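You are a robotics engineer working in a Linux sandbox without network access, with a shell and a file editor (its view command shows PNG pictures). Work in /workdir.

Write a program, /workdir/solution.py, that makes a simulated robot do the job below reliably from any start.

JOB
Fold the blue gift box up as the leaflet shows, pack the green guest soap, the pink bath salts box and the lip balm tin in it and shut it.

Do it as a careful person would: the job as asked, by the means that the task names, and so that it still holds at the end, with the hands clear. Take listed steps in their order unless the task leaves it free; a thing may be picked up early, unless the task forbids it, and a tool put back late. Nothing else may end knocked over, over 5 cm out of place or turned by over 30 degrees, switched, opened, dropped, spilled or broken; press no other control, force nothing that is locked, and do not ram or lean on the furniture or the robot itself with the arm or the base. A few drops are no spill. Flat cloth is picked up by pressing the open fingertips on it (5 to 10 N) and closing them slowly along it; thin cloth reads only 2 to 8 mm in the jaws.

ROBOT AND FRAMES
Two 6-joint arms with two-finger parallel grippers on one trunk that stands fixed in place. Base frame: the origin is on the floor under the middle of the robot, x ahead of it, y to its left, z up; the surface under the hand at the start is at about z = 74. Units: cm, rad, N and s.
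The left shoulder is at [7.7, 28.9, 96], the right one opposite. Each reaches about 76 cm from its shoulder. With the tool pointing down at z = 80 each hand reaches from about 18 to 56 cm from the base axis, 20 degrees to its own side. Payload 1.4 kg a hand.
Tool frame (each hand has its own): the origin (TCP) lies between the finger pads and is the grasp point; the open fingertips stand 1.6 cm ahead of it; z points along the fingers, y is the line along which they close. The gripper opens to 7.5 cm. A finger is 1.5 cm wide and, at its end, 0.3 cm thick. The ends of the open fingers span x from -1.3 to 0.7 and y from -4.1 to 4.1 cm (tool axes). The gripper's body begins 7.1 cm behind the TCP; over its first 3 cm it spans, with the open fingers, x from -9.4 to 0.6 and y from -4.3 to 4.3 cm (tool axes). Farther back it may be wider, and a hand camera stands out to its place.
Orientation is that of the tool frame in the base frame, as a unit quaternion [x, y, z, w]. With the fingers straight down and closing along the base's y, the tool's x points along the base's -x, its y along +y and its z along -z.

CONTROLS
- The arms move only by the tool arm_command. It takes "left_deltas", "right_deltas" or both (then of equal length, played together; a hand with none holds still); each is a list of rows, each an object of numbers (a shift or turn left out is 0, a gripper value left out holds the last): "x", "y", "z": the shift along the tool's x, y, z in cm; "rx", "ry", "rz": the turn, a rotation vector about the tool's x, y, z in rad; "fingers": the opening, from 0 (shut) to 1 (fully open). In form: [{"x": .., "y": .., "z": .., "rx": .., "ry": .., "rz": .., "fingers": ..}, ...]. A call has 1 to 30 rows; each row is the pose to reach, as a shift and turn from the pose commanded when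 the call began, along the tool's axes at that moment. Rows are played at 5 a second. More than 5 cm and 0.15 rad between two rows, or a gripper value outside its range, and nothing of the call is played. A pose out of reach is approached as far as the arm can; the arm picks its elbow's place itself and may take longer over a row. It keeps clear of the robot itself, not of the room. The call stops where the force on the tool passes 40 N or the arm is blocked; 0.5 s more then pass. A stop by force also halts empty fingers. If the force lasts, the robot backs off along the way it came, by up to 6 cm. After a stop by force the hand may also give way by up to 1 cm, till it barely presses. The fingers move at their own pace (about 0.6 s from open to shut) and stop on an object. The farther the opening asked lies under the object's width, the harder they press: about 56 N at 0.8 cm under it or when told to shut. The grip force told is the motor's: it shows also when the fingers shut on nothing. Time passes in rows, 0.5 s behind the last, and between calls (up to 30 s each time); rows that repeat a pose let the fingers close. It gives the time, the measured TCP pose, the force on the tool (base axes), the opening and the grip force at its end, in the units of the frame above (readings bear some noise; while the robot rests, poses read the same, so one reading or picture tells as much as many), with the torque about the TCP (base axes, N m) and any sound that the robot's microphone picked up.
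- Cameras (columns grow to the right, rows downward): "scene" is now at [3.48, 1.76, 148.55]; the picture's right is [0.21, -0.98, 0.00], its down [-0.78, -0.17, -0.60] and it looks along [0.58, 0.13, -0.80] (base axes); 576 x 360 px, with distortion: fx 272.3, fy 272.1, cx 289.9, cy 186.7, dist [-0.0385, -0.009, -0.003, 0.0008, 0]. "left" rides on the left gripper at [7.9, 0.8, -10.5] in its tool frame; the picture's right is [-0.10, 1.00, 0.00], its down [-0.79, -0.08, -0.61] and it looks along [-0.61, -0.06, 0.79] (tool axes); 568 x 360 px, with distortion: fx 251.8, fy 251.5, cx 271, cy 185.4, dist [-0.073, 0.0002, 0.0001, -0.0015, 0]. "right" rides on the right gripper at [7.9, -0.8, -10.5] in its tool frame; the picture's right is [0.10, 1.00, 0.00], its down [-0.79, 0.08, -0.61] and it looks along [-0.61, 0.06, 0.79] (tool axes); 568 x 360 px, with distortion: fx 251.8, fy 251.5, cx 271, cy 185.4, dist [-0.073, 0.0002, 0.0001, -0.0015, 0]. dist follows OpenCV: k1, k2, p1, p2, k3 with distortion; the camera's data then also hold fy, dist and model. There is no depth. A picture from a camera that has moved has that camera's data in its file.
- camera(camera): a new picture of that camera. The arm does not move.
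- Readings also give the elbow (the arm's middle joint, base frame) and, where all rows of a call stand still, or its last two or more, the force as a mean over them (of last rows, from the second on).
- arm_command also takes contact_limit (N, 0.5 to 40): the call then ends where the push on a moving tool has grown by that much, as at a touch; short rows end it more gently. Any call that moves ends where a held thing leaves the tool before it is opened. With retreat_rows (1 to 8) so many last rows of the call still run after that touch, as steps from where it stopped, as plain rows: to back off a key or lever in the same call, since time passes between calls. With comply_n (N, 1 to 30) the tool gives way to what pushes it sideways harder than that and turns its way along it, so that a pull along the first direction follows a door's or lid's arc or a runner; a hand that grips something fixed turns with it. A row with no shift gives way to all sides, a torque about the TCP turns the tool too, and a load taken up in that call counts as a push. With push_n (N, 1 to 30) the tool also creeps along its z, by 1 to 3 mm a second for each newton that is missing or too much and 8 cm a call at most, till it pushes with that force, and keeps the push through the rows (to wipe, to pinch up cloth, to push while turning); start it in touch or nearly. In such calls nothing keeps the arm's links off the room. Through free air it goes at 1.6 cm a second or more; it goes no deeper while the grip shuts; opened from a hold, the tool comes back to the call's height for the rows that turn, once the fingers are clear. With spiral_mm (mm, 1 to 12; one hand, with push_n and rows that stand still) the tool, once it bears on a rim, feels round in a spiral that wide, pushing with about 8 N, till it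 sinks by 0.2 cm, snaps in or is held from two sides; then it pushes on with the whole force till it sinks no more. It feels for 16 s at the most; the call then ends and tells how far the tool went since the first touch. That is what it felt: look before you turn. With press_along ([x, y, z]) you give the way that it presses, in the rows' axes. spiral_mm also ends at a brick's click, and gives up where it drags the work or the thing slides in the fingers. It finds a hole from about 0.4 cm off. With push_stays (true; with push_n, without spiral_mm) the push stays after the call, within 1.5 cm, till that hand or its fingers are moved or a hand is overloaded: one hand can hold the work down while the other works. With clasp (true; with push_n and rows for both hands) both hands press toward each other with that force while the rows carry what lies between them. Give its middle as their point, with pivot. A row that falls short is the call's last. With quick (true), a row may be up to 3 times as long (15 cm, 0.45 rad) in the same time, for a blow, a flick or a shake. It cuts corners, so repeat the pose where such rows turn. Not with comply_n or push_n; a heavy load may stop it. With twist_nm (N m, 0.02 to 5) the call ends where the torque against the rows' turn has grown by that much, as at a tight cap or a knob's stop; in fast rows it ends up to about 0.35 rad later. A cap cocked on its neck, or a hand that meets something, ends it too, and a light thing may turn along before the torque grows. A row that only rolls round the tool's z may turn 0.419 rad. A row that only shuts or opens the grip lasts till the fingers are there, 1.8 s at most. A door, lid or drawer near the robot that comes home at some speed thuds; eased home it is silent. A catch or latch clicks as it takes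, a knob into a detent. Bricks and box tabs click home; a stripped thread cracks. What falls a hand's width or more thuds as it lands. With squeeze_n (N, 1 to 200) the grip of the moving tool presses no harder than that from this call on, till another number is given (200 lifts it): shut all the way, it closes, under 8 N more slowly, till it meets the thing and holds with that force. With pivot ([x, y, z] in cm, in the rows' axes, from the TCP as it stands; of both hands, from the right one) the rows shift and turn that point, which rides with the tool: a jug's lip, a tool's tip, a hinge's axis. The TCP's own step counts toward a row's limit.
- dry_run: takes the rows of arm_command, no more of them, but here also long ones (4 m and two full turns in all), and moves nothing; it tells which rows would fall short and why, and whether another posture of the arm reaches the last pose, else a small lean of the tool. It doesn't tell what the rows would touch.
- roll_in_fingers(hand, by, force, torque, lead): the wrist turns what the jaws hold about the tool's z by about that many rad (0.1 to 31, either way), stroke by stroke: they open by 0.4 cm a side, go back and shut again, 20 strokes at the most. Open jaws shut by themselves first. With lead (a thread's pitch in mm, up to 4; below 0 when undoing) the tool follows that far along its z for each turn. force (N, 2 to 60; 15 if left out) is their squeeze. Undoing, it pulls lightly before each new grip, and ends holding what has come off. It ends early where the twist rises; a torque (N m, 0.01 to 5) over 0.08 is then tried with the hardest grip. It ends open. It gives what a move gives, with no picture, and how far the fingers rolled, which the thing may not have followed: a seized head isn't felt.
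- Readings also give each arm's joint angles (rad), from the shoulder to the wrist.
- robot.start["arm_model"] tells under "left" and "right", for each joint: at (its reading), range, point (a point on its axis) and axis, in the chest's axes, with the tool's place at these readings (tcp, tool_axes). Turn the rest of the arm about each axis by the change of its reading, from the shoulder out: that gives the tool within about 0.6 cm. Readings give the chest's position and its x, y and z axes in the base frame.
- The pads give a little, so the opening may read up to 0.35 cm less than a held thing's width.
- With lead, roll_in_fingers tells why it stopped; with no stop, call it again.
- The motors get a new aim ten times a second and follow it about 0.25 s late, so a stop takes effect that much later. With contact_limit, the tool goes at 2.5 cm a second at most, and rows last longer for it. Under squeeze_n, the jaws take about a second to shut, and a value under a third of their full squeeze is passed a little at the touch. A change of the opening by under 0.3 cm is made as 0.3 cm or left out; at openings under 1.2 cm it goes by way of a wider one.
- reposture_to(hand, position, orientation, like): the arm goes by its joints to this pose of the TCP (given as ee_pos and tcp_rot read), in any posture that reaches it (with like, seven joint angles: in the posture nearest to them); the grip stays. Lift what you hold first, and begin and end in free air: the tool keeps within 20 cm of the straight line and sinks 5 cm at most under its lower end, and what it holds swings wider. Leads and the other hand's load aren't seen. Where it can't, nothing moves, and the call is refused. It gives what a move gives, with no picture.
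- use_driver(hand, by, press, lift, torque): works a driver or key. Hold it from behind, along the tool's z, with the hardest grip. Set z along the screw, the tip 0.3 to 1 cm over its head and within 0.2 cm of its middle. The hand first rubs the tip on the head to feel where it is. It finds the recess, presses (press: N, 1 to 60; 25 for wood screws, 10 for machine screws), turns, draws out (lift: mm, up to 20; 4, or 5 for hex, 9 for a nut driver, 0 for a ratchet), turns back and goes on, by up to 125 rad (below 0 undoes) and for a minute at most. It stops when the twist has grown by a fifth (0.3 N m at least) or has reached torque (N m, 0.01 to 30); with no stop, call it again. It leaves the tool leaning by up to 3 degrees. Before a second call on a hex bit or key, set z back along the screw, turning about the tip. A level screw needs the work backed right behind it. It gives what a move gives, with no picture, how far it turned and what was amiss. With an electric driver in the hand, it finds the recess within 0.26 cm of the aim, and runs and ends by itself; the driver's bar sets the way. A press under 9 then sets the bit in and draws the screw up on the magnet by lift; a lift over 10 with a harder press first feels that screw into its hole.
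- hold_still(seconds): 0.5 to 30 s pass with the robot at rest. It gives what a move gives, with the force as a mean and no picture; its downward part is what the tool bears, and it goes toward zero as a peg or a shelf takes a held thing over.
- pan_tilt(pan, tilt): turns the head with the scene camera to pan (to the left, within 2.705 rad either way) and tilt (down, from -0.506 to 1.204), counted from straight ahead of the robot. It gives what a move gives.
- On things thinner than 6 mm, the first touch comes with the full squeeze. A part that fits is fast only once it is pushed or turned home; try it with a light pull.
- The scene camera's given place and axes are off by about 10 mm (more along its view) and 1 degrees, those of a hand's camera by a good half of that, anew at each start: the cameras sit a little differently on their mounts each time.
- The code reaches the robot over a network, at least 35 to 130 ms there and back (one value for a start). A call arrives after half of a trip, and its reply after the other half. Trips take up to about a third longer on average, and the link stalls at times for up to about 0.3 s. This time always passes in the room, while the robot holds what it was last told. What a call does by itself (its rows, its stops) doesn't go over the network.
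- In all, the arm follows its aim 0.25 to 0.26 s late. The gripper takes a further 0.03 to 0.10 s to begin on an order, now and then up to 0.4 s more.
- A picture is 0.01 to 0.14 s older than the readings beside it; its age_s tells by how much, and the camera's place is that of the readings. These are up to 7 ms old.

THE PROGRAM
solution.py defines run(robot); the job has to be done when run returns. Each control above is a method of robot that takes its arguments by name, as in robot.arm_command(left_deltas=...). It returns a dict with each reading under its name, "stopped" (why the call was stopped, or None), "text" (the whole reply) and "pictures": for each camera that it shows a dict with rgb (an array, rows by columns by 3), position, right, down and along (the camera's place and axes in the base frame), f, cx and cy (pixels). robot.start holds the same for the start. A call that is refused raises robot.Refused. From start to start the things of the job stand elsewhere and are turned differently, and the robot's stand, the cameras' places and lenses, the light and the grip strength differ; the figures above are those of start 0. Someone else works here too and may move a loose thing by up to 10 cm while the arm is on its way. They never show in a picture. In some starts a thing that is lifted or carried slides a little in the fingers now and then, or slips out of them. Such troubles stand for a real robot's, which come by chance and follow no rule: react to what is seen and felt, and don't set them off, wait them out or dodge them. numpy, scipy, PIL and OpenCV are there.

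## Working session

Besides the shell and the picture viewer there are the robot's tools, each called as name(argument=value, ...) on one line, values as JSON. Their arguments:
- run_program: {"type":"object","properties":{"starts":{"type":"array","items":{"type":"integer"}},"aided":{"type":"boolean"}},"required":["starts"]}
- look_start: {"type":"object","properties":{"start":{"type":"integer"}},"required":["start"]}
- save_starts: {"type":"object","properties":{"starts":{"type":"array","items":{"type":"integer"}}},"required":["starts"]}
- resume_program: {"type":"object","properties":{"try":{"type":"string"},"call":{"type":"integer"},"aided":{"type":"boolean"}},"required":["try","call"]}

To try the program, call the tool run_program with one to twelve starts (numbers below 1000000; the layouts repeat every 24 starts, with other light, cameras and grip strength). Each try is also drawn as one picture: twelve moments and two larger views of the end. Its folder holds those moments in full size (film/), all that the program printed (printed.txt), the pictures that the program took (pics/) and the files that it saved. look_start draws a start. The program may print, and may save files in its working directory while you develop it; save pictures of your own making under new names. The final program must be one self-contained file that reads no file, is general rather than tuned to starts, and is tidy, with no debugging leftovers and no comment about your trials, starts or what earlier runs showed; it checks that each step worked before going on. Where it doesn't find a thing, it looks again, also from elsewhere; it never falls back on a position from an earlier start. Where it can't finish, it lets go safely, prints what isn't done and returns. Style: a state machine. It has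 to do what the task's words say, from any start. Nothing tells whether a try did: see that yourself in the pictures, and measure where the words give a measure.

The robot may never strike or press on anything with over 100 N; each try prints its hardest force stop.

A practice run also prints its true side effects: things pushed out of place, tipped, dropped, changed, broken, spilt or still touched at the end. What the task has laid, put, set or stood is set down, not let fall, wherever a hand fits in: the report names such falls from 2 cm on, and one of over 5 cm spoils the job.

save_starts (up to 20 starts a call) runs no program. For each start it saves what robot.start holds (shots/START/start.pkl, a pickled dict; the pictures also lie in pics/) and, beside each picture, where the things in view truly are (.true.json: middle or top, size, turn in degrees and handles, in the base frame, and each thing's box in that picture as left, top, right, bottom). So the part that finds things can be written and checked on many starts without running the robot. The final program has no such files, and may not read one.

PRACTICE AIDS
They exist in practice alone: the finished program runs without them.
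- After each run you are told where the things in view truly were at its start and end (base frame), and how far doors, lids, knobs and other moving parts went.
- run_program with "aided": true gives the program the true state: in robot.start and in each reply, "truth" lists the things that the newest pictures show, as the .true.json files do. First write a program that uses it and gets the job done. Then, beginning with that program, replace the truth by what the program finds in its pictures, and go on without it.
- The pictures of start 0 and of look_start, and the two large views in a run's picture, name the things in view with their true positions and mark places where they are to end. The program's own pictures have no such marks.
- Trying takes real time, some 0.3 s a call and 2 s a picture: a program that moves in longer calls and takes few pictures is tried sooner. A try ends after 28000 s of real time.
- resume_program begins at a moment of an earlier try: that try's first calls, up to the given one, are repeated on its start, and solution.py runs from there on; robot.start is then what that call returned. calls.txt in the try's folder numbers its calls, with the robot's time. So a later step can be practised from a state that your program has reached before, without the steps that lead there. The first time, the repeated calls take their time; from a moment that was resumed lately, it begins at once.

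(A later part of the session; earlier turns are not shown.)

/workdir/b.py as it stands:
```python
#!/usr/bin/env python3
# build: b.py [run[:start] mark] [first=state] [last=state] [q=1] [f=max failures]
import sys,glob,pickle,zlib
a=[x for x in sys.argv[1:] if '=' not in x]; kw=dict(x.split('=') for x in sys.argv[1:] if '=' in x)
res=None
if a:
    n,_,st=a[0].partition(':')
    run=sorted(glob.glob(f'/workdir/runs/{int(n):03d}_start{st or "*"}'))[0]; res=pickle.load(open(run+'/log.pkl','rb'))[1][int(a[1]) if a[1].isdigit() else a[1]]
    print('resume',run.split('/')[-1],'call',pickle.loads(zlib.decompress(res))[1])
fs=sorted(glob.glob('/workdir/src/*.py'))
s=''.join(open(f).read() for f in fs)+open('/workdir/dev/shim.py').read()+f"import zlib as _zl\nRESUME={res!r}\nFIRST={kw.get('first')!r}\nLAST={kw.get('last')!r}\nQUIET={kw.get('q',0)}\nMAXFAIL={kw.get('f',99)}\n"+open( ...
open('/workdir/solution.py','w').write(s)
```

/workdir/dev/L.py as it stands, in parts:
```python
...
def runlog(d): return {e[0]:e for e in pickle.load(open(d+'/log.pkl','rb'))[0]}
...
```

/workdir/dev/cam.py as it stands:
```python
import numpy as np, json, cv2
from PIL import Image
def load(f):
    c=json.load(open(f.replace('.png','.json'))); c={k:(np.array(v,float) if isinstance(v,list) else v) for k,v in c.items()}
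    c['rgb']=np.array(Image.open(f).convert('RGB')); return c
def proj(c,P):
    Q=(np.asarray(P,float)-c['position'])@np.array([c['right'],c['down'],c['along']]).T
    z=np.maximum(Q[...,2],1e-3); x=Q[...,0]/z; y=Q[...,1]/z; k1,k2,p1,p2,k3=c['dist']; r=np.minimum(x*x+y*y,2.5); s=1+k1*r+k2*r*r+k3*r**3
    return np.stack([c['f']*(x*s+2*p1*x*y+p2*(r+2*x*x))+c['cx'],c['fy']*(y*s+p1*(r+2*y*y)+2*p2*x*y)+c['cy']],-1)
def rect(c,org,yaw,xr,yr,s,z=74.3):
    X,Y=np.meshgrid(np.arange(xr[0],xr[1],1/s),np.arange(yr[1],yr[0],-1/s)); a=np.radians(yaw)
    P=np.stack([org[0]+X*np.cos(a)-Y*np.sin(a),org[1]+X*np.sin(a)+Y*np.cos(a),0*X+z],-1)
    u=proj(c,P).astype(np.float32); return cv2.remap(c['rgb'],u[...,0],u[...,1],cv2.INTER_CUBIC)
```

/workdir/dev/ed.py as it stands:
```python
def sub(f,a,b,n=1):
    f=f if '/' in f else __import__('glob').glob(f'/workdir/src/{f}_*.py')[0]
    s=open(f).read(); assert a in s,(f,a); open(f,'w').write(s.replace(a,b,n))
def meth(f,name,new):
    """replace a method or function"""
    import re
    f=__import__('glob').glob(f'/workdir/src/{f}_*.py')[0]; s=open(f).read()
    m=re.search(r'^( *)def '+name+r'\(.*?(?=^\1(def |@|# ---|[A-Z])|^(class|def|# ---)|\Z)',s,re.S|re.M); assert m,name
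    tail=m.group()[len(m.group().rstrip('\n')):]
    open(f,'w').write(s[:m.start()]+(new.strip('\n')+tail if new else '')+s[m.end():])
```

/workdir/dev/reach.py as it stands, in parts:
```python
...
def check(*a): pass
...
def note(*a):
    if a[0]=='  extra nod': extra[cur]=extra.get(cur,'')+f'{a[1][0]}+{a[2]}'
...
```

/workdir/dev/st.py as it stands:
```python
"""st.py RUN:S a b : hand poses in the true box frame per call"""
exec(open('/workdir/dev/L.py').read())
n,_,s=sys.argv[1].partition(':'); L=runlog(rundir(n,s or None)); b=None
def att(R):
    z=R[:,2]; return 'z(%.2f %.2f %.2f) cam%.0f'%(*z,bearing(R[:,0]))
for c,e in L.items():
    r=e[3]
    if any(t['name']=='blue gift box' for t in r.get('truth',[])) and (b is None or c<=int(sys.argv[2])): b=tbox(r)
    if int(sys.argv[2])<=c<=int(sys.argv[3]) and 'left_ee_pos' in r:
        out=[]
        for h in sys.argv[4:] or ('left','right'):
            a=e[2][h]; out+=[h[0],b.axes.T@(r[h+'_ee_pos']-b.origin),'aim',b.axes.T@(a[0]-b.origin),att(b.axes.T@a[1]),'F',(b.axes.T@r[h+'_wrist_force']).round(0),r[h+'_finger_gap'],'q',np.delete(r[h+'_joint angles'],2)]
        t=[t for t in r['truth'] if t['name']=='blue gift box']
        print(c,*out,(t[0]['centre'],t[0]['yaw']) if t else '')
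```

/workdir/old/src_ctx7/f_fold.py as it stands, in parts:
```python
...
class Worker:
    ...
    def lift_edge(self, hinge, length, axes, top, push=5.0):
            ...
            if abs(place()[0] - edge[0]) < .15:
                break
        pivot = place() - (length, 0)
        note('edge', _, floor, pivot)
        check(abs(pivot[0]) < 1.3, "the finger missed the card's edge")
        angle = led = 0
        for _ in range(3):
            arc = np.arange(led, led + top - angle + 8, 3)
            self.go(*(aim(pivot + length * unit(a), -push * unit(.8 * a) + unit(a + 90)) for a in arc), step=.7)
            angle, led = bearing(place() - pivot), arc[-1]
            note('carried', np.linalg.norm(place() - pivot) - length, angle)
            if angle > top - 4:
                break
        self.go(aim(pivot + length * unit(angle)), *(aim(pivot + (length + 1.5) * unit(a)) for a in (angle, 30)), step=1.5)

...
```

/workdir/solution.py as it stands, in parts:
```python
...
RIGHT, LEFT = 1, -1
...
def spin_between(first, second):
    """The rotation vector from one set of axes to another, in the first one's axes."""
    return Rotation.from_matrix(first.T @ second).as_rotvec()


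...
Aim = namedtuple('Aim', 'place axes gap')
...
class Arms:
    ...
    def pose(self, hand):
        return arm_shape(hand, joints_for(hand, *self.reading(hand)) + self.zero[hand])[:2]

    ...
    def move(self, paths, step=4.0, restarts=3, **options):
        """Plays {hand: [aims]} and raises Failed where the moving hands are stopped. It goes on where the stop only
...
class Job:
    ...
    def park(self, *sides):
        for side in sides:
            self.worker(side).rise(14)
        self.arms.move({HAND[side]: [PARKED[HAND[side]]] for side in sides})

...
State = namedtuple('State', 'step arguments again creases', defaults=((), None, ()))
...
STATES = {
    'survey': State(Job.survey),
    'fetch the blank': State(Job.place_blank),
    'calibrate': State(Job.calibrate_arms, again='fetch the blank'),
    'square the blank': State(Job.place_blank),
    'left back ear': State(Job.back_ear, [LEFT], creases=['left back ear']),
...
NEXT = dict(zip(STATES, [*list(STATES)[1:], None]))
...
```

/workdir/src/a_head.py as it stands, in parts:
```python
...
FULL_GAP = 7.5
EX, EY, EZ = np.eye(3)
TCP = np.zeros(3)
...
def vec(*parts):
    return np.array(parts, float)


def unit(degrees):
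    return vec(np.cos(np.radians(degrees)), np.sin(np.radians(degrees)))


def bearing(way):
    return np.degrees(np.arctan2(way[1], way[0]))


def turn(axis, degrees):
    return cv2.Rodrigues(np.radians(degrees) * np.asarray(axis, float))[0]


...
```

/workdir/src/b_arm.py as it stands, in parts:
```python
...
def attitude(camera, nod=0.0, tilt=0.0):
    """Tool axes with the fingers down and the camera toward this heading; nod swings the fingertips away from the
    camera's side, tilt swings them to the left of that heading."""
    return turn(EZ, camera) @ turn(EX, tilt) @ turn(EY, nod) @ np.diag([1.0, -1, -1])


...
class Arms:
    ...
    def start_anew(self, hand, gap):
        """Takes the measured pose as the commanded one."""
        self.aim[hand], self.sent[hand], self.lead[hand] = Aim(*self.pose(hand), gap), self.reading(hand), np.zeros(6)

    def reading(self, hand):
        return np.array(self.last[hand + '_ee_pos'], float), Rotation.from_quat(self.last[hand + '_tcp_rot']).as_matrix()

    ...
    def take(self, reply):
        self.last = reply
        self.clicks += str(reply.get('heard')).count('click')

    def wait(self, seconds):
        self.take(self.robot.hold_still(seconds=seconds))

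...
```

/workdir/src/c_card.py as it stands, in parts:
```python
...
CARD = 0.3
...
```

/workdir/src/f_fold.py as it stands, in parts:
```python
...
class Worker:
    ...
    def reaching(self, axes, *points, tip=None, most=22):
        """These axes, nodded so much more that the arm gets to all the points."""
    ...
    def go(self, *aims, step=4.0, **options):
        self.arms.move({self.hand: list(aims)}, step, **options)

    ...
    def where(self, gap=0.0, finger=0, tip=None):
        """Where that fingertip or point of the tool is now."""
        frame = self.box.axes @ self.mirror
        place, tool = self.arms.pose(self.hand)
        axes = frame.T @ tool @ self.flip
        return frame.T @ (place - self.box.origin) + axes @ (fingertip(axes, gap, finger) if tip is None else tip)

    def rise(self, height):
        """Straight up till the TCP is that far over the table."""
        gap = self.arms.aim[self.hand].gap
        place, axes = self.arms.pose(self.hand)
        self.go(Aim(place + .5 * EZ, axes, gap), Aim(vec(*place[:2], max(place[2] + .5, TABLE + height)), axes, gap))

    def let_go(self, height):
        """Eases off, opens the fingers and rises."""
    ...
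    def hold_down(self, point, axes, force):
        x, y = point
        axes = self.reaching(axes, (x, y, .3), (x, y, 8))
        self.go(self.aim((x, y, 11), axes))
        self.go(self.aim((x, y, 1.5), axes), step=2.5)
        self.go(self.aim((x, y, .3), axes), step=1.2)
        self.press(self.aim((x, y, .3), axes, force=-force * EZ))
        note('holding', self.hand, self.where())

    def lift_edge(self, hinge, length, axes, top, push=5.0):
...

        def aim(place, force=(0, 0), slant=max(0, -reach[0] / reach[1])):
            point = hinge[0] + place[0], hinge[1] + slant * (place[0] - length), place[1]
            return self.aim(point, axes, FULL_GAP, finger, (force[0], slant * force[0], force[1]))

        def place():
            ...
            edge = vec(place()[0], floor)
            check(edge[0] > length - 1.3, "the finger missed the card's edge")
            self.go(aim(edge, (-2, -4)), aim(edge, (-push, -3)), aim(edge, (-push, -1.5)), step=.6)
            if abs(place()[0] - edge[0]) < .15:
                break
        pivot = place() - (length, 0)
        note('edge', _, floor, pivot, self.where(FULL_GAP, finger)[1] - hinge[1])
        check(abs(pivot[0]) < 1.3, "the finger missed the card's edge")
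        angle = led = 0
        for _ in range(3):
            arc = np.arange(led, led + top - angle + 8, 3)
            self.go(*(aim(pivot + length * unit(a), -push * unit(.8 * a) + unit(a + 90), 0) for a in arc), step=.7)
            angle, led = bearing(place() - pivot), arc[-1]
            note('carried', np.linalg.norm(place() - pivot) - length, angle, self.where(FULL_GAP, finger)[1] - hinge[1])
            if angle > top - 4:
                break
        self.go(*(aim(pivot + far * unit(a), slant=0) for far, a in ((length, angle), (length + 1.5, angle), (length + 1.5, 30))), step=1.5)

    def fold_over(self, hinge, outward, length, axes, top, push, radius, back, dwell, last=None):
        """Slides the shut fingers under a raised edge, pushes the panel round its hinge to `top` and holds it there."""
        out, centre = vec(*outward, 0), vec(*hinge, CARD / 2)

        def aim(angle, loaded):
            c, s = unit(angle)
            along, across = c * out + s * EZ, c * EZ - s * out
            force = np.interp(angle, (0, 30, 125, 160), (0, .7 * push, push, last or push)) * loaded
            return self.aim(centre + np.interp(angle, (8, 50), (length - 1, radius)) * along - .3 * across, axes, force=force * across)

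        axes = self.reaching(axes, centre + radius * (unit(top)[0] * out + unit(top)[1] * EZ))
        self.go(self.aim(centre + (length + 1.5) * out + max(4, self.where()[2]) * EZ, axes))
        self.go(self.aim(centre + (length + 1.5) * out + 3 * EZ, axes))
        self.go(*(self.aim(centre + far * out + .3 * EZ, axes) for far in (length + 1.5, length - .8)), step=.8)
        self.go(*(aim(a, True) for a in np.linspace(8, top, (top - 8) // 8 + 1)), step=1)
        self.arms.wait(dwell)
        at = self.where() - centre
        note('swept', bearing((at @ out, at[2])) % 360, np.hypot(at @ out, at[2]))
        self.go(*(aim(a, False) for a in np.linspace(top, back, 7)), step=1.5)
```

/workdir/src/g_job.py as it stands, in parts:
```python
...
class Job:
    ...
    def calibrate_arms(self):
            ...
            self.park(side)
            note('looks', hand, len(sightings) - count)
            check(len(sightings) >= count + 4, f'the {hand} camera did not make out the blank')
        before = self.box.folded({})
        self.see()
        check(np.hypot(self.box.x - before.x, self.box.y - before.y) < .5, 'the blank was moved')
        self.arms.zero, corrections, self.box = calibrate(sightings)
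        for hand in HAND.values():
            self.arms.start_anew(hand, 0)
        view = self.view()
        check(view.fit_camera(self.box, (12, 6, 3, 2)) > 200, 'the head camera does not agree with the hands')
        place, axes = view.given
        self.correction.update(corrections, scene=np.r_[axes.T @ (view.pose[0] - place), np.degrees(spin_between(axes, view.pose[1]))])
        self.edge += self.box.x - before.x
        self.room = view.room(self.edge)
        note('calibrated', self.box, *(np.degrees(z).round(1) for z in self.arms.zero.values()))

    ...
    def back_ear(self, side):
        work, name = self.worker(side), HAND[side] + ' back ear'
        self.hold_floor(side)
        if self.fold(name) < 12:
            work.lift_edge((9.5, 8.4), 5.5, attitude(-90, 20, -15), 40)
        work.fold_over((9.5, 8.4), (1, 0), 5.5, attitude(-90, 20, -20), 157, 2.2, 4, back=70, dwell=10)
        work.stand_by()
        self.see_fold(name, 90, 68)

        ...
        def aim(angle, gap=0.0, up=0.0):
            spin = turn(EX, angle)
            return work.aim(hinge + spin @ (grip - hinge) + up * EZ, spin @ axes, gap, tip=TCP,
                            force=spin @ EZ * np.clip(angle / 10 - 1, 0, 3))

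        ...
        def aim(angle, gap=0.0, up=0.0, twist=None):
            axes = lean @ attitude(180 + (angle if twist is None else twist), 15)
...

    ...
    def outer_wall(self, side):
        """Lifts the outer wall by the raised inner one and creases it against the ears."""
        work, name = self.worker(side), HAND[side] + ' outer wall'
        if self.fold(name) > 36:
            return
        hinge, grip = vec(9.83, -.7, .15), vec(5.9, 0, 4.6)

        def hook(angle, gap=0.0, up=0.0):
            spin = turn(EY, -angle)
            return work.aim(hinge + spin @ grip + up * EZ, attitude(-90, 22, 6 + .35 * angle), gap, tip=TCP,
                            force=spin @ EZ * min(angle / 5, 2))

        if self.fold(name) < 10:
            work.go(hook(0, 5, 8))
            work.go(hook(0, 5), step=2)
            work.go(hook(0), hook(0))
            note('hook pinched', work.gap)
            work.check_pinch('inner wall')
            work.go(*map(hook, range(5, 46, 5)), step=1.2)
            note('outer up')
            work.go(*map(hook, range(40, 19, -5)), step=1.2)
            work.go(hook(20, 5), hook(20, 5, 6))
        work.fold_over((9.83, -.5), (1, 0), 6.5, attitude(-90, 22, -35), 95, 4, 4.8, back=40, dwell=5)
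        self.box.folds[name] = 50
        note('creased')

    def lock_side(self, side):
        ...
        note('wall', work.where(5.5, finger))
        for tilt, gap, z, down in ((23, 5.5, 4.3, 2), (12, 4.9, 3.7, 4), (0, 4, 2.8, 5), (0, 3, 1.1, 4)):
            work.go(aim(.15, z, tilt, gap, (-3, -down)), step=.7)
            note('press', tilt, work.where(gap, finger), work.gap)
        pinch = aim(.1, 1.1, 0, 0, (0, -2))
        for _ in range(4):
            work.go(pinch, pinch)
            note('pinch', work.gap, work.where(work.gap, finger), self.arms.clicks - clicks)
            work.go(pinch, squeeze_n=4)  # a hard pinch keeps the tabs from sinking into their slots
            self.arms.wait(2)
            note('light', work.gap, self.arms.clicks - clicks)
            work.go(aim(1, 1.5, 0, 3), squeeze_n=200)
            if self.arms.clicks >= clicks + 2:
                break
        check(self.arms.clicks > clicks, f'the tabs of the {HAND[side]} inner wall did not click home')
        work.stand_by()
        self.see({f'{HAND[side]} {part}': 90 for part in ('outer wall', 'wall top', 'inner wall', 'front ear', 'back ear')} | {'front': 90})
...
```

```bash
cd /workdir; cp -r src old/src_ctx10a; grep -h '!!' runs/078_start*/notes.txt | grep -v heard | cut -c1-200 | head -20; python3 - <<'E'
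exec(open('/workdir/dev/ed.py').read())
sub('b','''    def reading(self, hand):''','''    def anchor(self, hand):
        """Commands the hand's pose once more, in the base frame. Rows only tell changes, so the error of having taken
        a measured pose for the commanded one would else stay in all of them. For a hand in free air."""
        place, axes = self.sent[hand]
        try:
            self.take(self.robot.reposture_to(hand=hand, position=place.tolist(), like=list(self.last[hand + '_joint angles']),
                                              orientation=Rotation.from_matrix(axes).as_quat().tolist()))
        except self.robot.Refused as refusal:
            print(refusal)

    def reading(self, hand):''')
sub('f','''TABLE + height)), axes, gap))
''','''TABLE + height)), axes, gap))
        self.arms.anchor(self.hand)
''')
sub('f','''        self.go(self.aim((x, y, 11), axes))
''','''        self.go(self.aim((x, y, 11), axes))
        self.arms.anchor(self.hand)
''')
sub('g','''            self.arms.start_anew(hand, 0)
''','''            self.arms.start_anew(hand, 0)
            self.arms.anchor(hand)
''')
sub('g','''        hinge, grip = vec(9.83, -.7, .15), vec(5.9, 0, 4.6)

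        def hook(angle, gap=0.0, up=0.0):
            spin = turn(EY, -angle)
            return work.aim(hinge + spin @ grip + up * EZ, attitude(-90, 22, 6 + .35 * angle), gap, tip=TCP,
                            force=spin @ EZ * min(angle / 5, 2))
''','''
        def hook(angle, gap=0.0, up=0.0):
            tilt = 6 + .35 * angle
            x, z = 6.35 * unit(angle) + 4.6 * unit(90 + tilt)
            return work.aim((9.83 + x, -.7, .15 + z + up), attitude(-90, 22, tilt), gap, tip=TCP, force=min(angle / 5, 3) * EZ)
''')
sub('g','''            work.go(pinch, squeeze_n=4)''','''            check(work.gap > .6, 'the fingers do not hold both walls')
            work.go(pinch, squeeze_n=4)''')
E
grep -h "^[0-9]* pinch " runs/07[0-8]_start*/notes.txt | cut -c1-16 | awk '{print $3}' | sort -n | uniq -c | tr '\n' ' '
```

```text
219   !! left hand out of reach, approached as fa row 11 (row 11: the arm would meet the robot's body; short by 1.3 cm and 0.052 rad)
78   !! right hand out of reach, approached as f row 7 (row 7: the arm would meet the other arm; short by 1.3 cm and 0.0 rad)
97   !! right hand out of reach, approached as f row 7 (row 7: the arm would meet the other arm; short by 2.0 cm and 0.0 rad)
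      4 0.23       4 0.84       2 0.85       8 0.86       3 0.87       5 0.88       1 0.9       1 0.93       1 0.94       1 0.98       1 1.18       1 1.19       1 1.66       1 4       1 8       4 10       3 16       3 30       1 200 
```

```bash
cd /workdir; python3 - <<'E'
exec(open('/workdir/dev/ed.py').read())
sub('f','''
        def aim(place, force=(0, 0), slant=max(0, -reach[0] / reach[1])):
            point = hinge[0] + place[0], hinge[1] + slant * (place[0] - length), place[1]
''','''        slant = max(0, -reach[0] / reach[1])
        y = hinge[1] + .9 * slant

        def aim(place, force=(0, 0)):
            point = hinge[0] + place[0], y + slant * (place[0] - length), place[1]
''')
sub('f','''        angle = led = 0
''','''        y, slant, angle, led = self.where(FULL_GAP, finger)[1], 0, 0, 0
''')
sub('f','''unit(a + 90), 0) for a in arc)''','''unit(a + 90)) for a in arc)''')
sub('f','''far * unit(a), slant=0) for''','''far * unit(a)) for''')
meth('f','fold_over','''
    def fold_over(self, hinge, outward, length, axes, top, push, radius, back, dwell, last=None):
        """Slides the shut fingers under a raised edge, pushes the panel round its hinge to `top` and holds it there."""
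        centre, drift = vec(*hinge, CARD / 2), np.zeros(3)

        def way(angle):
            return vec(*unit(angle)[0] * vec(*outward), unit(angle)[1])

        def aim(angle, loaded):
            force = np.interp(angle, (0, 30, 125, 160), (0, .7 * push, push, last or push)) * loaded
            point = centre + np.interp(angle, (8, 50), (length - 1, radius)) * way(angle) - .3 * way(angle + 90)
            return self.aim(point - drift, axes, force=force * way(angle + 90))

        axes = self.reaching(axes, centre + radius * way(top))
        self.go(self.aim(centre + (length + 1.5) * way(0) + max(4, self.where()[2]) * EZ, axes))
        self.go(self.aim(centre + (length + 1.5) * way(0) + 3 * EZ, axes))
        self.go(*(self.aim(centre + far * way(0) + .3 * EZ, axes) for far in (length + 1.5, length - .8)), step=.8)
        for stroke in np.array_split(np.linspace(8, top, (top - 8) // 8 + 1), top // 45):
            self.go(*(aim(a, True) for a in stroke), step=1)
            at = self.where() - centre
            angle, far = bearing((at @ way(0), at[2])), np.hypot(at @ way(0), at[2])
            note('swept', stroke[-1], angle % 360, far - radius, self.where()[1 - abs(outward[1])] - hinge[1 - abs(outward[1])])
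            check(far < length, 'the fingers slid off the panel')
            drift += (far - radius) * way(angle) * (stroke[-1] < top)
        self.arms.wait(dwell)
        self.go(*(aim(a, False) for a in np.linspace(top, back, 7)), step=1.5)
''')
E
./b.py 78:64 "square the blank" last="draw in further" f=1
```

```text
resume 078_start64 call 57
```

resume_program(try="runs/078_start64", call=57, aided=true)

```text
start 64: the program ran to its end; ended at 472 s after 164 calls; force stops 0; side effects: gift box is still touched; picture: runs/083_start64/film.png
truly, at the start (base frame, cm): blue gift box middle [39.6, 23.4, 74.1], turned -70.0 degrees; green guest soap middle [47.0, -25.7, 75.4], turned -144.0 degrees; blue gift box inside top [39.9, 23.5, 74.3], turned -70.0 degrees; pink bath salts box middle [42.4, -19.4, 75.4], turned -144.0 degrees; lip balm tin middle [37.8, -13.0, 75.3], turned -144.0 degrees; wooden gift tray middle [42.4, -19.4, 74.5], turned -144.0 degrees; blue gift box front wall middle [31.1, 20.3, 74.1], turned to 0.0 degrees (shut 90.0, open 0.0); blue gift box right front ear middle [35.4, 8.9, 74.1], turned to -0.0 degrees (shut 90.0, open 0.0); blue gift box right outer wall middle [44.1, 11.2, 74.1], turned to -0.0 degrees (shut 90.0, open 0.0); blue gift box left front ear middle [27.0, 31.7, 74.1], turned to -0.0 degrees (shut 90.0, open 0.0); blue gift box right inner wall middle [46.5, 4.7, 74.1], turned to 0.0 degrees (shut 90.0, open 0.0); blue gift box right wall top middle [45.3, 7.9, 74.1], turned to 0.0 degrees (shut 90.0, open 0.0); blue gift box left outer wall middle [35.0, 35.6, 74.1], turned to -0.0 degrees (shut 90.0, open 0.0); blue gift box back wall middle [48.1, 26.5, 74.1], turned to -0.0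 degrees (shut 90.0, open 0.0); blue gift box right back ear middle [52.1, 15.1, 74.1], turned to 0.0 degrees (shut 90.0, open 0.0); blue gift box left wall top middle [33.8, 38.8, 74.1], turned to 0.0 degrees (shut 90.0, open 0.0)
truly, at the end (base frame, cm): blue gift box middle [39.1, 20.4, 74.1], turned -96.0 degrees; green guest soap middle [47.0, -25.7, 75.4], turned -144.0 degrees; blue gift box inside top [39.5, 20.3, 74.3], turned -96.0 degrees; pink bath salts box middle [42.4, -19.4, 75.4], turned -144.0 degrees; lip balm tin middle [37.8, -13.0, 75.3], turned -144.0 degrees; blue gift box left front ear middle [36.6, 30.5, 77.4], turned to 83.7 degrees (shut 90.0, open 0.0); blue gift box left back ear middle [49.0, 29.0, 76.8], turned to 88.0 degrees (shut 90.0, open 0.0); blue gift box left outer wall middle [40.5, 33.3, 74.2], turned to 0.1 degrees (shut 90.0, open 0.0); blue gift box back wall middle [48.2, 19.4, 74.1], turned to 0.0 degrees (shut 90.0, open 0.0); blue gift box front wall middle [32.9, 21.0, 77.3], turned to 83.9 degrees (shut 90.0, open 0.0); blue gift box left inner wall middle [40.8, 35.9, 77.9], turned to 5.6 degrees (shut 90.0, open 0.0); blue gift box left wall top middle [40.8, 36.4, 74.5], turned to 93.3 degrees (shut 90.0, open 0.0); blue gift box right inner wall middle [37.5, 4.8, 77.9], turned to 3.4 degrees (shut 90.0, open 0.0); blue gift box right wall top middle [37.4, 4.4, 74.5], turned to 94.4 degrees (shut 90.0, open 0.0); blue gift box right back ear middle [47.0, 10.3, 76.8], turned to 97.6 degrees (shut 90.0, open 0.0); blue gift box right front ear middle [34.5, 11.0, 77.4], turned to 82.1 degrees (shut 90.0, open 0.0)
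truly, parts that move: blue gift box front wall turns from 90 (shut) to 0 (open) degrees: 0 at the start, 0 to 143.1 on the way, 83.9 at the end; blue gift box right front ear turns from 90 (shut) to 0 (open) degrees: -0 at the start, -18.9 to 138.5 on the way, 82.1 at the end; blue gift box right outer wall turns from 90 (shut) to 0 (open) degrees: -0 at the start, -0.1 to 6.8 on the way, 0.3 at the end; blue gift box left front ear turns from 90 (shut) to 0 (open) degrees: -0 at the start, -18.9 to 141.2 on the way, 83.7 at the end; blue gift box right inner wall turns from 90 (shut) to 0 (open) degrees: 0 at the start, -0.1 to 15.8 on the way, 3.4 at the end; blue gift box right wall top turns from 90 (shut) to 0 (open) degrees: 0 at the start, 0 to 157.2 on the way, 94.4 at the end; blue gift box left outer wall turns from 90 (shut) to 0 (open) degrees: -0 at the start, -0.1 to 6.1 on the way, 0.1 at the end; blue gift box back wall turns from 90 (shut) to 0 (open) degrees: -0 at the start, -0 to 1 on the way, 0 at the end
 crease call 91
98 holding right [-2.75 -8.67 -0.35]  
99 seen 351 0.0 err(-1.3 0.6 2.2)  
102 pinched 0.21 Lbe=91 
103 tipped front=44 Rout=2 (37.3, 20.5, -93.0, 44)
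105   !! right hand out of reach, approached as f row 7 (row 7: the arm would meet the other arm; short by 1.6 cm and 0.0 rad)
## front wall call 111
116   STOP stopped in row 12 (right hand): the arm was blocked (hand on something outside); the commanded pose is now the measured one
stopped in row 12 (right hand): the arm was blocked (hand on something outside); the commanded pose is now the measured one
117 holding right [-4.52  2.78 -0.35] front=19 (38.9, 20.4, -93.0, 0)
118 seen 336 0.0 err(-1.3 0.6 1.7)  
119 seen 336 0.0 err(-1.2 0.6 1.7)  
119 fold front 20  
123 swept 57.0 43.28 0.44 0.39 front=54 Rout=0 (39.2, 20.4, -95.0, 0)
124 swept 106.0 103.32 -0.36 0.37 front=96 
125 swept 155.0 144.34 -0.3 0.23 front=141 Lfe=-12 Rfe=-12 
131 seen 265 0.0 err(-1.3 0.6 1.7) front=85 Rfe=-7 
131 fold front 92  
## draw in call 131
131 draw in [-0.34 -0.01] 4.31  
## left front ear call 131
134 ear pinched 0.21 Lfe=33 front=83 
136 ear held 0.21 Lfe=141 
143 seen 269 0.0 err(-1.3 0.6 2.0) front=86 
143 fold left front ear 84  
## left inner wall call 143
148 edge 0 0.25 [-0.13  0.34] -0.32 Lfe=84 
149 carried 0.15 59.22 -0.3 Lin=17 Ltop=42 
154 swept 56.6 54.44 0.75 0.13 Ltop=47 
155 swept 113.3 118.54 -0.4 0.05 Lin=14 Ltop=109 Lout=6 
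156 swept 170.0 166.4 -0.13 -0.01 Lout=0 Ltop=156 Lfe=106 
162 seen 247 0.0 err(-1.3 0.6 2.0) front=83 Lin=6 Ltop=94 
162 fold left inner wall 60  
## right back ear call 162
170 holding left [-5.24  1.89  0.06] Lfe=84 Lbe=88 
171 seen 235 0.01 err(-1.3 0.7 2.3)  
176 edge 0 -0.22 [-0.38 -0.02] -0.37  
177 carried 0.03 55.46 -0.13 Rbe=58 
182 swept 57.67 67.46 0.03 0.02 Rbe=74 
183 swept 107.33 110.83 0.39 -0.04 Rbe=113 
184 swept 157.0 161.68 -0.0 -0.2 Rbe=163 
190 seen 241 0.01 err(-1.3 0.6 2.2) Rbe=98 
190 fold right back ear 92  
## right front ear call 190
193 ear pinched 0.27 Rfe=38 
195 ear held 0.29 Rfe=138 front=80 
202 seen 252 0.01 err(-1.2 0.6 1.9) front=86 Rfe=82 
202 fold right front ear 84  
## right inner wall call 202
207 edge 0 -0.29 [-0.34 -0.17] -0.73  
208 carried -0.37 63.97 -0.47 Rin=16 Rtop=50 
213 swept 56.6 68.34 0.59 0.25 Rtop=55 Rout=2 
214 swept 113.3 115.27 -0.46 0.33 Rin=11 Rtop=98 Rout=7 
215 swept 170.0 169.84 -0.63 0.23 Rout=0 Rtop=157 Rfe=102 
221 seen 206 0.02 err(-1.1 1.1 1.2) Rin=3 Rtop=94 Rfe=82 
221 fold right inner wall 48
```

```bash
cd /workdir; sed -i 's/drift += (far - radius) \* way(angle) \* (stroke\[-1\] < top)/drift += .6 * (far - radius) * way(angle) * (stroke[-1] < top)/' src/f_fold.py; python3 dev/sh.py 78:52 214 222 Lbe,Lfe,back,front | cut -c1-150; python3 dev/sh.py 78:52 244 253 Lbe,Lfe,back,front | cut -c1-150;  python3 dev/st.py 78:52 216 221 left | cut -c1-200; python3 dev/st.py 78:52 246 253 left | cut -c1-200; python3 dev/st.py 78:55 265 272 left | cut -c1-200
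```

```text
214 l [-9.5  7.7  7.2] F [ 0. -0. -1.] 4.0 r [ 4.6 -1.5 -0.3] F [-1. -1. 19.] 0.0 (37.1, 13.2, -90.0, 0) 90 83 44 86
215 l [-9.4  7.6  3.5] F [-1. -3. -1.] 4.0 r [ 4.6 -1.5 -0.3] F [ 0.  1. 20.] 0.0 (37.1, 13.2, -90.0, 0) 90 83 42 86
216 l [-9.5  7.6  3.5] F [-1. -1.  0.] 0.21 r [ 4.6 -1.5 -0.3] F [-0.  0. 20.] 0.0 (37.1, 13.2, -90.0, 0) 90 83 42 86
217 l [-9.3  4.1  2.7] F [-1.  1.  4.] 0.21 r [ 4.6 -1.6 -0.3] F [ 1. -1. 20.] 0.0 (37.1, 13.2, -90.0, 0) 90 83 92 86
218 l [-9.4  4.5  2.9] F [-0. -1.  0.] 0.21 r [ 4.6 -1.6 -0.3] F [-0. -1. 21.] 0.0 (37.1, 13.2, -90.0, 0) 90 83 87 86
219 l [-9.5  3.8  2.5] F [-0. -3. 17.] 0.22 r [ 4.7 -1.5 -0.3] F [-1. -0. 19.] 0.0 (36.9, 13.3, -89.0, 0) 88 83 86 86
220 l [-9.5  3.8  2.5] F [-1. -3. 18.] 0.22 r [ 4.6 -1.7 10.4] F [ 0.  0. -1.] 0.0 (36.9, 13.3, -89.0, 0) 88 83 86 86
221 l [-9.5  3.8  2.5] F [-0. -3. 17.] 0.22 r [22.4  2.1 13.1] F [-1.  2.  0.] 0.0 (36.9, 13.3, -89.0, 0) 88 83 86 86
244 l [-9.3  3.9  2.4] F [-0. -0. 15.] 0.23 r [9.4 1.4 2. ] F [-1.  1.  3.] 0.94 (36.7, 13.8, -90.0, 0) 91 82 86 86
245 l [-9.4  3.9  2.4] F [-1. -2. 14.] 0.23 r [8.1 1.  2.3] F [ 2. -2.  0.] 3.04 (36.7, 13.7, -90.0, 0) 91 82 86 86
246 l [-9.4  3.9  2.4] F [-0. -1. 15.] 0.23 r [ 8.2  1.  10.4] F [ 1. -0. -1.] 3.04 (36.7, 13.7, -90.0, 0) 91 82 86 86
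247 l [-9.4  3.9  2.4] F [-1. -0. 15.] 0.23 r [22.1  2.5 13.2] F [-1.  0. -0.] 0.0 (36.7, 13.7, -90.0, 0) 91 82 87 88
249 l [-9.6  3.9  2.4] F [ 2. -4. 20.] 0.23 r [22.2  2.5 13.1] F [-0.  0.  0.] 0.0 (36.8, 13.7, -90.0, 0) 91 82 87 88
250 l [-10.4   2.    0.6] F [ 1. -0.  0.] 2.43 r [22.1  3.  13.1] F [ 0. -0.  0.] 0.0 (36.7, 13.7, -91.0, 0) 89 72 87 88
251 l [-10.5   1.9   0.4] F [-0. -0.  1.] 3.22 r [22.   3.  13.1] F [-1.  1.  0.] 0.0 (36.7, 13.6, -91.0, 0) 89 71 87 88
252 l [-11.    1.8   0.5] F [ 0. -0.  1.] 4.42 r [21.7  2.8 13.1] F [ 0. -0. -0.] 0.0 (36.8, 13.3, -91.0, 0) 89 71 87 88
253 l [-10.6  -2.    3.8] F [ 0.  1. -2.] 4.42 r [21.7  2.8 13.1] F [-0. -0. -0.] 0.0 (36.8, 13.3, -91.0, 0) 89 71 87 88
216 l [-9.5   6.78  5.37] aim [-9.5   7.75  5.11] z(0.00 -0.07 -1.00) cam-90 F [-1. -1.  0.] 0.21 q [0.18 0.88 1.34 1.03 1.6  0.17] ([37.1, 13.2, 74.1], -90.0)
217 l [-9.38  2.74  3.52] aim [-9.47  2.99  3.55] z(-0.01 0.82 -0.57) cam-90 F [-1.  1.  4.] 0.21 q [ 0.34  0.43  2.73 -0.93  1.88  0.2 ] ([37.1, 13.2, 74.1], -90.0)
218 l [-9.48  3.18  3.9 ] aim [-9.47  3.35  3.91] z(-0.01 0.76 -0.65) cam-90 F [-0. -1.  0.] 0.21 q [ 0.31  0.36  2.64 -0.68  1.85  0.21] ([37.1, 13.2, 74.1], -90.0)
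219 l [-9.72  2.15  3.54] aim [-13.02  -6.42  -2.12] z(-0.12 0.45 -0.88) cam-98 F [-0. -3. 17.] 0.22 q [ 0.32  0.35  2.66 -0.65  1.85  0.2 ] ([36.9, 13.3, 74.1], -89.0)
220 l [-9.72  2.15  3.55] aim [-9.66  2.54  3.89] z(-0.01 0.74 -0.67) cam-89 F [-1. -3. 18.] 0.22 q [ 0.32  0.35  2.66 -0.65  1.85  0.2 ] ([36.9, 13.3, 74.1], -89.0)
221 l [-9.7   2.18  3.57] aim [-9.66  2.54  3.89] z(-0.01 0.74 -0.67) cam-89 F [-0. -3. 17.] 0.22 q [ 0.32  0.35  2.66 -0.65  1.85  0.2 ] ([36.9, 13.3, 74.1], -89.0)
246 l [-9.44  2.67  3.51] aim [-9.16  2.94  3.89] z(-0.01 0.74 -0.67) cam-89 F [-0. -1. 15.] 0.23 q [ 0.32  0.35  2.66 -0.66  1.86  0.2 ] ([36.7, 13.7, 74.2], -90.0)
247 l [-9.43  2.67  3.51] aim [-9.16  2.94  3.89] z(-0.01 0.74 -0.67) cam-89 F [-1. -0. 15.] 0.23 q [ 0.32  0.35  2.66 -0.66  1.86  0.2 ] ([36.7, 13.7, 74.2], -90.0)
249 l [-9.58  2.71  3.47] aim [-9.37  3.06  3.86] z(-0.03 0.75 -0.66) cam-89 F [ 2. -4. 20.] 0.23 q [ 0.32  0.36  2.67 -0.68  1.87  0.21] ([36.8, 13.7, 74.2], -90.0)
250 l [-10.33   1.06   1.78] aim [-9.37  3.06  3.86] z(-0.03 0.75 -0.66) cam-89 F [ 1. -0.  0.] 2.43 q [ 0.32  0.39  2.67 -0.63  1.89  0.19] ([36.7, 13.7, 74.1], -91.0)
251 l [-10.42   0.93   1.67] aim [-10.22   1.46   2.06] z(-0.06 0.70 -0.71) cam-92 F [-0. -0.  1.] 3.22 q [ 0.32  0.39  2.67 -0.62  1.88  0.18] ([36.7, 13.6, 74.1], -91.0)
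252 l [-10.57   0.96   1.73] aim [-10.22   1.46   2.06] z(-0.06 0.70 -0.71) cam-92 F [ 0. -0.  1.] 4.42 q [ 0.32  0.39  2.67 -0.62  1.89  0.18] ([36.8, 13.3, 74.1], -91.0)
253 l [-10.32  -2.84   5.19] aim [-9.91 -2.04  5.61] z(-0.06 0.70 -0.71) cam-92 F [ 0.  1. -2.] 4.42 q [ 0.38  0.1   2.77 -0.4   1.91  0.23] ([36.8, 13.3, 74.1], -91.0)
266 l [-9.74  3.07  4.61] aim [-9.64  2.19  3.96] z(0.02 0.77 -0.64) cam-95 F [-0. -1.  1.] 0.2 q [ 0.34  0.38  2.58 -0.67  1.87  0.26] ([40.0, 11.7, 74.3], -86.0)
267 l [-9.95  3.14  4.63] aim [-9.64  2.19  3.96] z(0.02 0.77 -0.64) cam-95 F [ 0. -0.  0.] 3.2 q [ 0.33  0.38  2.58 -0.67  1.87  0.26] ([40.0, 11.7, 74.1], -86.0)
268 l [-10.1    3.32  15.33] aim [-9.7   3.06 15.  ] z(0.02 0.78 -0.62) cam-93 F [ 0.  0. -1.] 3.2 q [ 0.33 -0.02  2.44 -0.13  1.86  0.26] ([40.0, 11.7, 74.1], -86.0)
269 l [-10.19   3.52  16.23] aim [-9.84  3.29 15.86] z(0.02 0.78 -0.62) cam-93 F [-0. -0. -0.] 3.2 q [ 0.32 -0.04  2.42 -0.1   1.86  0.26] ([40.0, 11.7, 74.1], -86.0)
270 l [-22.48   1.67  15.15] aim [-22.13   1.63  14.62] z(0.25 0.26 -0.93) cam-87 F [ 0. -2. -1.] 0.0 q [-0.25  0.28  1.87  0.78  1.28 -0.07] ([40.0, 11.7, 74.1], -86.0)
272 l [-22.48   1.67  15.16] aim [-22.13   1.63  14.62] z(0.25 0.26 -0.93) cam-87 F [-0. -1.  0.] 0.0 q [-0.25  0.28  1.87  0.78  1.28 -0.07] ([40.0, 11.7, 74.1], -86.0)
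```

```bash
cd /workdir; python3 - <<'E'
exec(open('/workdir/dev/L.py').read())
seen=set()
for d in sorted(glob.glob('/workdir/runs/0[5-8]*')):
    try: L=runlog(d)
    except Exception: continue
    for c,e in L.items():
        for k,v in e[3].items():
            if 'reach' in k:
                print(d[-12:],c,k,':',str(v)[:260])
E
```

```text
s/054_start9 275 left hand out of reach, approached as far as the arm can : row 13 (row 13: joint 4 at its end (1 is at the shoulder); short by 1.7 cm and 0.052 rad)
s/067_start2 74 right hand out of reach, approached as far as the arm can : row 8 (row 8: the arm would meet the other arm; short by 1.1 cm and 0.0 rad)
/071_start28 104 left hand out of reach, approached as far as the arm can : row 1 (row 1: the arm would meet the robot's body; short by 0.4 cm and 0.0 rad)
/071_start28 134 right hand out of reach, approached as far as the arm can : row 7 (row 7: the arm would meet the other arm; short by 1.0 cm and 0.0 rad)
/071_start36 90 left hand out of reach, approached as far as the arm can : row 2 (row 2: the arm would meet the robot's body; short by 0.8 cm and 0.0 rad)
/071_start36 120 right hand out of reach, approached as far as the arm can : row 7 (row 7: the arm would meet the other arm; short by 2.3 cm and 0.0 rad)
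/071_start43 305 left hand out of reach, approached as far as the arm can : row 2 (row 2: joint 4 at its end (1 is at the shoulder); short by 0.5 cm and 0.0 rad)
/072_start52 99 left hand out of reach, approached as far as the arm can : row 4 (row 4: the arm would meet the robot's body; short by 0.8 cm and 0.0 rad)
/072_start52 100 left hand out of reach, approached as far as the arm can : row 1 (row 1: the arm would meet the robot's body; short by 0.9 cm and 0.0 rad)
/072_start52 131 right hand out of reach, approached as far as the arm can : row 7 (row 7: the arm would meet the other arm; short by 1.8 cm and 0.0 rad)
/072_start60 92 left hand out of reach, approached as far as the arm can : row 3 (row 3: the arm would meet the robot's body; short by 1.8 cm and 0.0 rad)
/072_start60 93 left hand out of reach, approached as far as the arm can : row 1 (row 1: the arm would meet the robot's body; short by 0.8 cm and 0.0 rad)
/072_start60 94 left hand out of reach, approached as far as the arm can : row 1 (row 1: the arm would meet the robot's body; short by 1.0 cm and 0.0 rad)
/072_start60 136 left hand out of reach, approached as far as the arm can : row 4 (row 4: the arm would meet the robot's body; short by 2.0 cm and 0.0 rad)
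/072_start60 137 left hand out of reach, approached as far as the arm can : row 1 (row 1: the arm would meet the robot's body; short by 1.0 cm and 0.0 rad)
/072_start60 138 left hand out of reach, approached as far as the arm can : row 1 (row 1: the arm would meet the robot's body; short by 1.2 cm and 0.0 rad)
/072_start60 180 left hand out of reach, approached as far as the arm can : row 4 (row 4: the arm would meet the robot's body; short by 2.0 cm and 0.0 rad)
/072_start60 181 left hand out of reach, approached as far as the arm can : row 1 (row 1: the arm would meet the robot's body; short by 1.0 cm and 0.0 rad)
/072_start60 182 left hand out of reach, approached as far as the arm can : row 1 (row 1: the arm would meet the robot's body; short by 0.9 cm and 0.0 rad)
/072_start64 277 right hand out of reach, approached as far as the arm can : row 7 (row 7: the arm would meet the other arm; short by 0.5 cm and 0.0 rad)
/072_start64 289 left hand out of reach, approached as far as the arm can : row 4 (row 4: the arm would meet the robot's body; short by 0.4 cm and 0.0 rad)
/072_start64 290 left hand out of reach, approached as far as the arm can : row 1 (row 1: the arm would meet the robot's body; short by 1.1 cm and 0.017 rad)
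/078_start52 219 left hand out of reach, approached as far as the arm can : row 11 (row 11: the arm would meet the robot's body; short by 1.3 cm and 0.052 rad)
/078_start60 78 right hand out of reach, approached as far as the arm can : row 7 (row 7: the arm would meet the other arm; short by 1.3 cm and 0.0 rad)
/078_start64 97 right hand out of reach, approached as far as the arm can : row 7 (row 7: the arm would meet the other arm; short by 2.0 cm and 0.0 rad)
/083_start64 105 right hand out of reach, approached as far as the arm can : row 7 (row 7: the arm would meet the other arm; short by 1.6 cm and 0.0 rad)
```

```bash
cd /workdir; ./b.py 78:64 "square the blank" first=test; cat >> solution.py <<'E'
def _test(job):
    A=job.arms; h='left'
    job.park(LEFT)
    A.start_anew=lambda *a: None
    def show(t):
        a=A.aim[h]; p,R=A.pose(h); print(t,'aim',a.place,'at',p,np.degrees(spin_between(a.axes,R)).round(1),[ (k,v) for k,v in A.last.items() if 'reach' in k])
    for far in (vec(66,40,98),vec(10,8,98)):
        A.move({h:[Aim(vec(30,30,98),attitude(180),0)]}); A.anchor(h); show('a')
        A.move({h:[Aim(far,attitude(180),0)]}); show('b'); print(A.last['text'][-420:])
        A.move({h:[Aim(vec(30,30,98),attitude(180),0)]}); show('c')
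        A.anchor(h); show('d')
    raise _End
STATES['test']=State(_test); NEXT['test']=None
E
```

```text
resume 078_start64 call 57
```

resume_program(try="runs/078_start64", call=57)

```text
start 64: the program ran to its end; ended at 182 s after 90 calls; force stops 0; side effects: none; picture: runs/084_start64/film.png
truly, at the start (base frame, cm): blue gift box middle [39.6, 23.4, 74.1], turned -70.0 degrees; green guest soap middle [47.0, -25.7, 75.4], turned -144.0 degrees; blue gift box inside top [39.9, 23.5, 74.3], turned -70.0 degrees; pink bath salts box middle [42.4, -19.4, 75.4], turned -144.0 degrees; lip balm tin middle [37.8, -13.0, 75.3], turned -144.0 degrees; wooden gift tray middle [42.4, -19.4, 74.5], turned -144.0 degrees; blue gift box front wall middle [31.1, 20.3, 74.1], turned to 0.0 degrees (shut 90.0, open 0.0); blue gift box right front ear middle [35.4, 8.9, 74.1], turned to -0.0 degrees (shut 90.0, open 0.0); blue gift box right outer wall middle [44.1, 11.2, 74.1], turned to -0.0 degrees (shut 90.0, open 0.0); blue gift box left front ear middle [27.0, 31.7, 74.1], turned to -0.0 degrees (shut 90.0, open 0.0); blue gift box right inner wall middle [46.5, 4.7, 74.1], turned to 0.0 degrees (shut 90.0, open 0.0); blue gift box right wall top middle [45.3, 7.9, 74.1], turned to 0.0 degrees (shut 90.0, open 0.0); blue gift box left outer wall middle [35.0, 35.6, 74.1], turned to -0.0 degrees (shut 90.0, open 0.0); blue gift box back wall middle [48.1, 26.5, 74.1], turned to -0.0 degrees (shut 90.0, open 0.0); blue gift box right back ear middle [52.1, 15.1, 74.1], turned to 0.0 degrees (shut 90.0, open 0.0); blue gift box left wall top middle [33.8, 38.8, 74.1], turned to 0.0 degrees (shut 90.0, open 0.0)
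truly, at the end (base frame, cm): blue gift box middle [42.5, 19.3, 74.2], turned -89.0 degrees; green guest soap middle [47.0, -25.7, 75.4], turned -144.0 degrees; blue gift box inside top [42.9, 19.3, 74.3], turned -89.0 degrees; pink bath salts box middle [42.4, -19.4, 75.4], turned -144.0 degrees; lip balm tin middle [37.8, -13.0, 75.3], turned -144.0 degrees; blue gift box left front ear middle [33.5, 31.3, 74.2], turned to 0.1 degrees (shut 90.0, open 0.0); blue gift box left inner wall middle [42.3, 39.2, 74.2], turned to 0.0 degrees (shut 90.0, open 0.0); blue gift box left wall top middle [42.3, 35.7, 74.2], turned to 0.6 degrees (shut 90.0, open 0.0); blue gift box left outer wall middle [42.4, 32.3, 74.1], turned to -0.0 degrees (shut 90.0, open 0.0); blue gift box front wall middle [33.5, 19.1, 74.2], turned to 0.1 degrees (shut 90.0, open 0.0); wooden gift tray middle [42.4, -19.4, 74.5], turned -144.0 degrees; blue gift box left back ear middle [51.3, 31.5, 74.2], turned to 0.0 degrees (shut 90.0, open 0.0); blue gift box back wall middle [51.6, 19.4, 74.2], turned to 0.0 degrees (shut 90.0, open 0.0); blue gift box right front ear middle [33.7, 7.0, 74.2], turned to 0.0 degrees (shut 90.0, open 0.0); blue gift box left lid wing middle [60.4, 30.5, 74.2], turned to 0.0 degrees (shut 90.0, open 0.0); blue gift box right outer wall middle [42.7, 6.3, 74.1], turned to -0.0 degrees (shut 90.0, open 0.0)
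truly, parts that move: blue gift box front wall turns from 90 (shut) to 0 (open) degrees: 0 at the start, 0 to 0.1 on the way, 0.1 at the end; blue gift box right front ear turns from 90 (shut) to 0 (open) degrees: -0 at the start, -0 to -0 on the way, 0 at the end; blue gift box right outer wall turns from 90 (shut) to 0 (open) degrees: -0 at the start, -0 to -0 on the way, -0 at the end; blue gift box left front ear turns from 90 (shut) to 0 (open) degrees: -0 at the start, -0 to 0.1 on the way, 0.1 at the end; blue gift box right inner wall turns from 90 (shut) to 0 (open) degrees: 0 at the start, 0 to 0 on the way, -0 at the end; blue gift box right wall top turns from 90 (shut) to 0 (open) degrees: 0 at the start, 0 to 0.9 on the way, 0.9 at the end; blue gift box left outer wall turns from 90 (shut) to 0 (open) degrees: -0 at the start, -0 to -0 on the way, -0 at the end; blue gift box back wall turns from 90 (shut) to 0 (open) degrees: -0 at the start, -0 to -0 on the way, 0 at the end
a aim [30. 30. 98.] at [30.08 29.88 97.91] [ 0.3 -0.1 -0.2] []
test: row 6 steps farther than a row can; nothing moved
79 seen 417 0.0 (41.3 20.0 -87.1)  
79 recovered (41.3 20.0 -87.1)   
a aim [30. 30. 98.] at [30.12 29.87 97.82] [ 0.4 -0.3 -0.2] []
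test: row 6 steps farther than a row can; nothing moved
101 seen 416 0.0 (41.3 20.0 -87.1)  
101 recovered (41.3 20.0 -87.1)   
a aim [30. 30. 98.] at [30.2  29.94 97.95] [ 0.1 -0.  -0.2] []
test: row 6 steps farther than a row can; nothing moved
123 seen 421 0.0 (41.3 20.0 -87.1)  
123 recovered (41.3 20.0 -87.1)   
a aim [30. 30. 98.] at [30.19 29.72 97.97] [ 0.  -0.4  0.1] []
test: row 6 steps farther than a row can; nothing moved
Not done: test
```

```bash
cd /workdir; ./b.py 78:64 "square the blank" first=test f=0; cat >> solution.py <<'E'
def _test(job):
    A=job.arms; h='left'
    job.park(LEFT)
    A.start_anew=lambda *a: None
    def show(t):
        a=A.aim[h]; p,R=A.pose(h); print(t,'aim',a.place,'at',p,np.degrees(spin_between(a.axes,R)).round(1),[ (k[-10:],v) for k,v in A.last.items() if 'reach' in k])
    for far in (vec(12,12,92),vec(14,8,90)):
        A.move({h:[Aim(vec(28,20,92),attitude(180),0)]}); A.anchor(h); show('a')
        A.move({h:[Aim(far,attitude(180),0)]},2); show('b'); print(A.last['text'][-420:])
        A.move({h:[Aim(vec(28,20,92),attitude(180),0)]},2); show('c')
        A.anchor(h); show('d')
    raise _End
STATES['test']=State(_test); NEXT['test']=None
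E
```

```text
resume 078_start64 call 57
```

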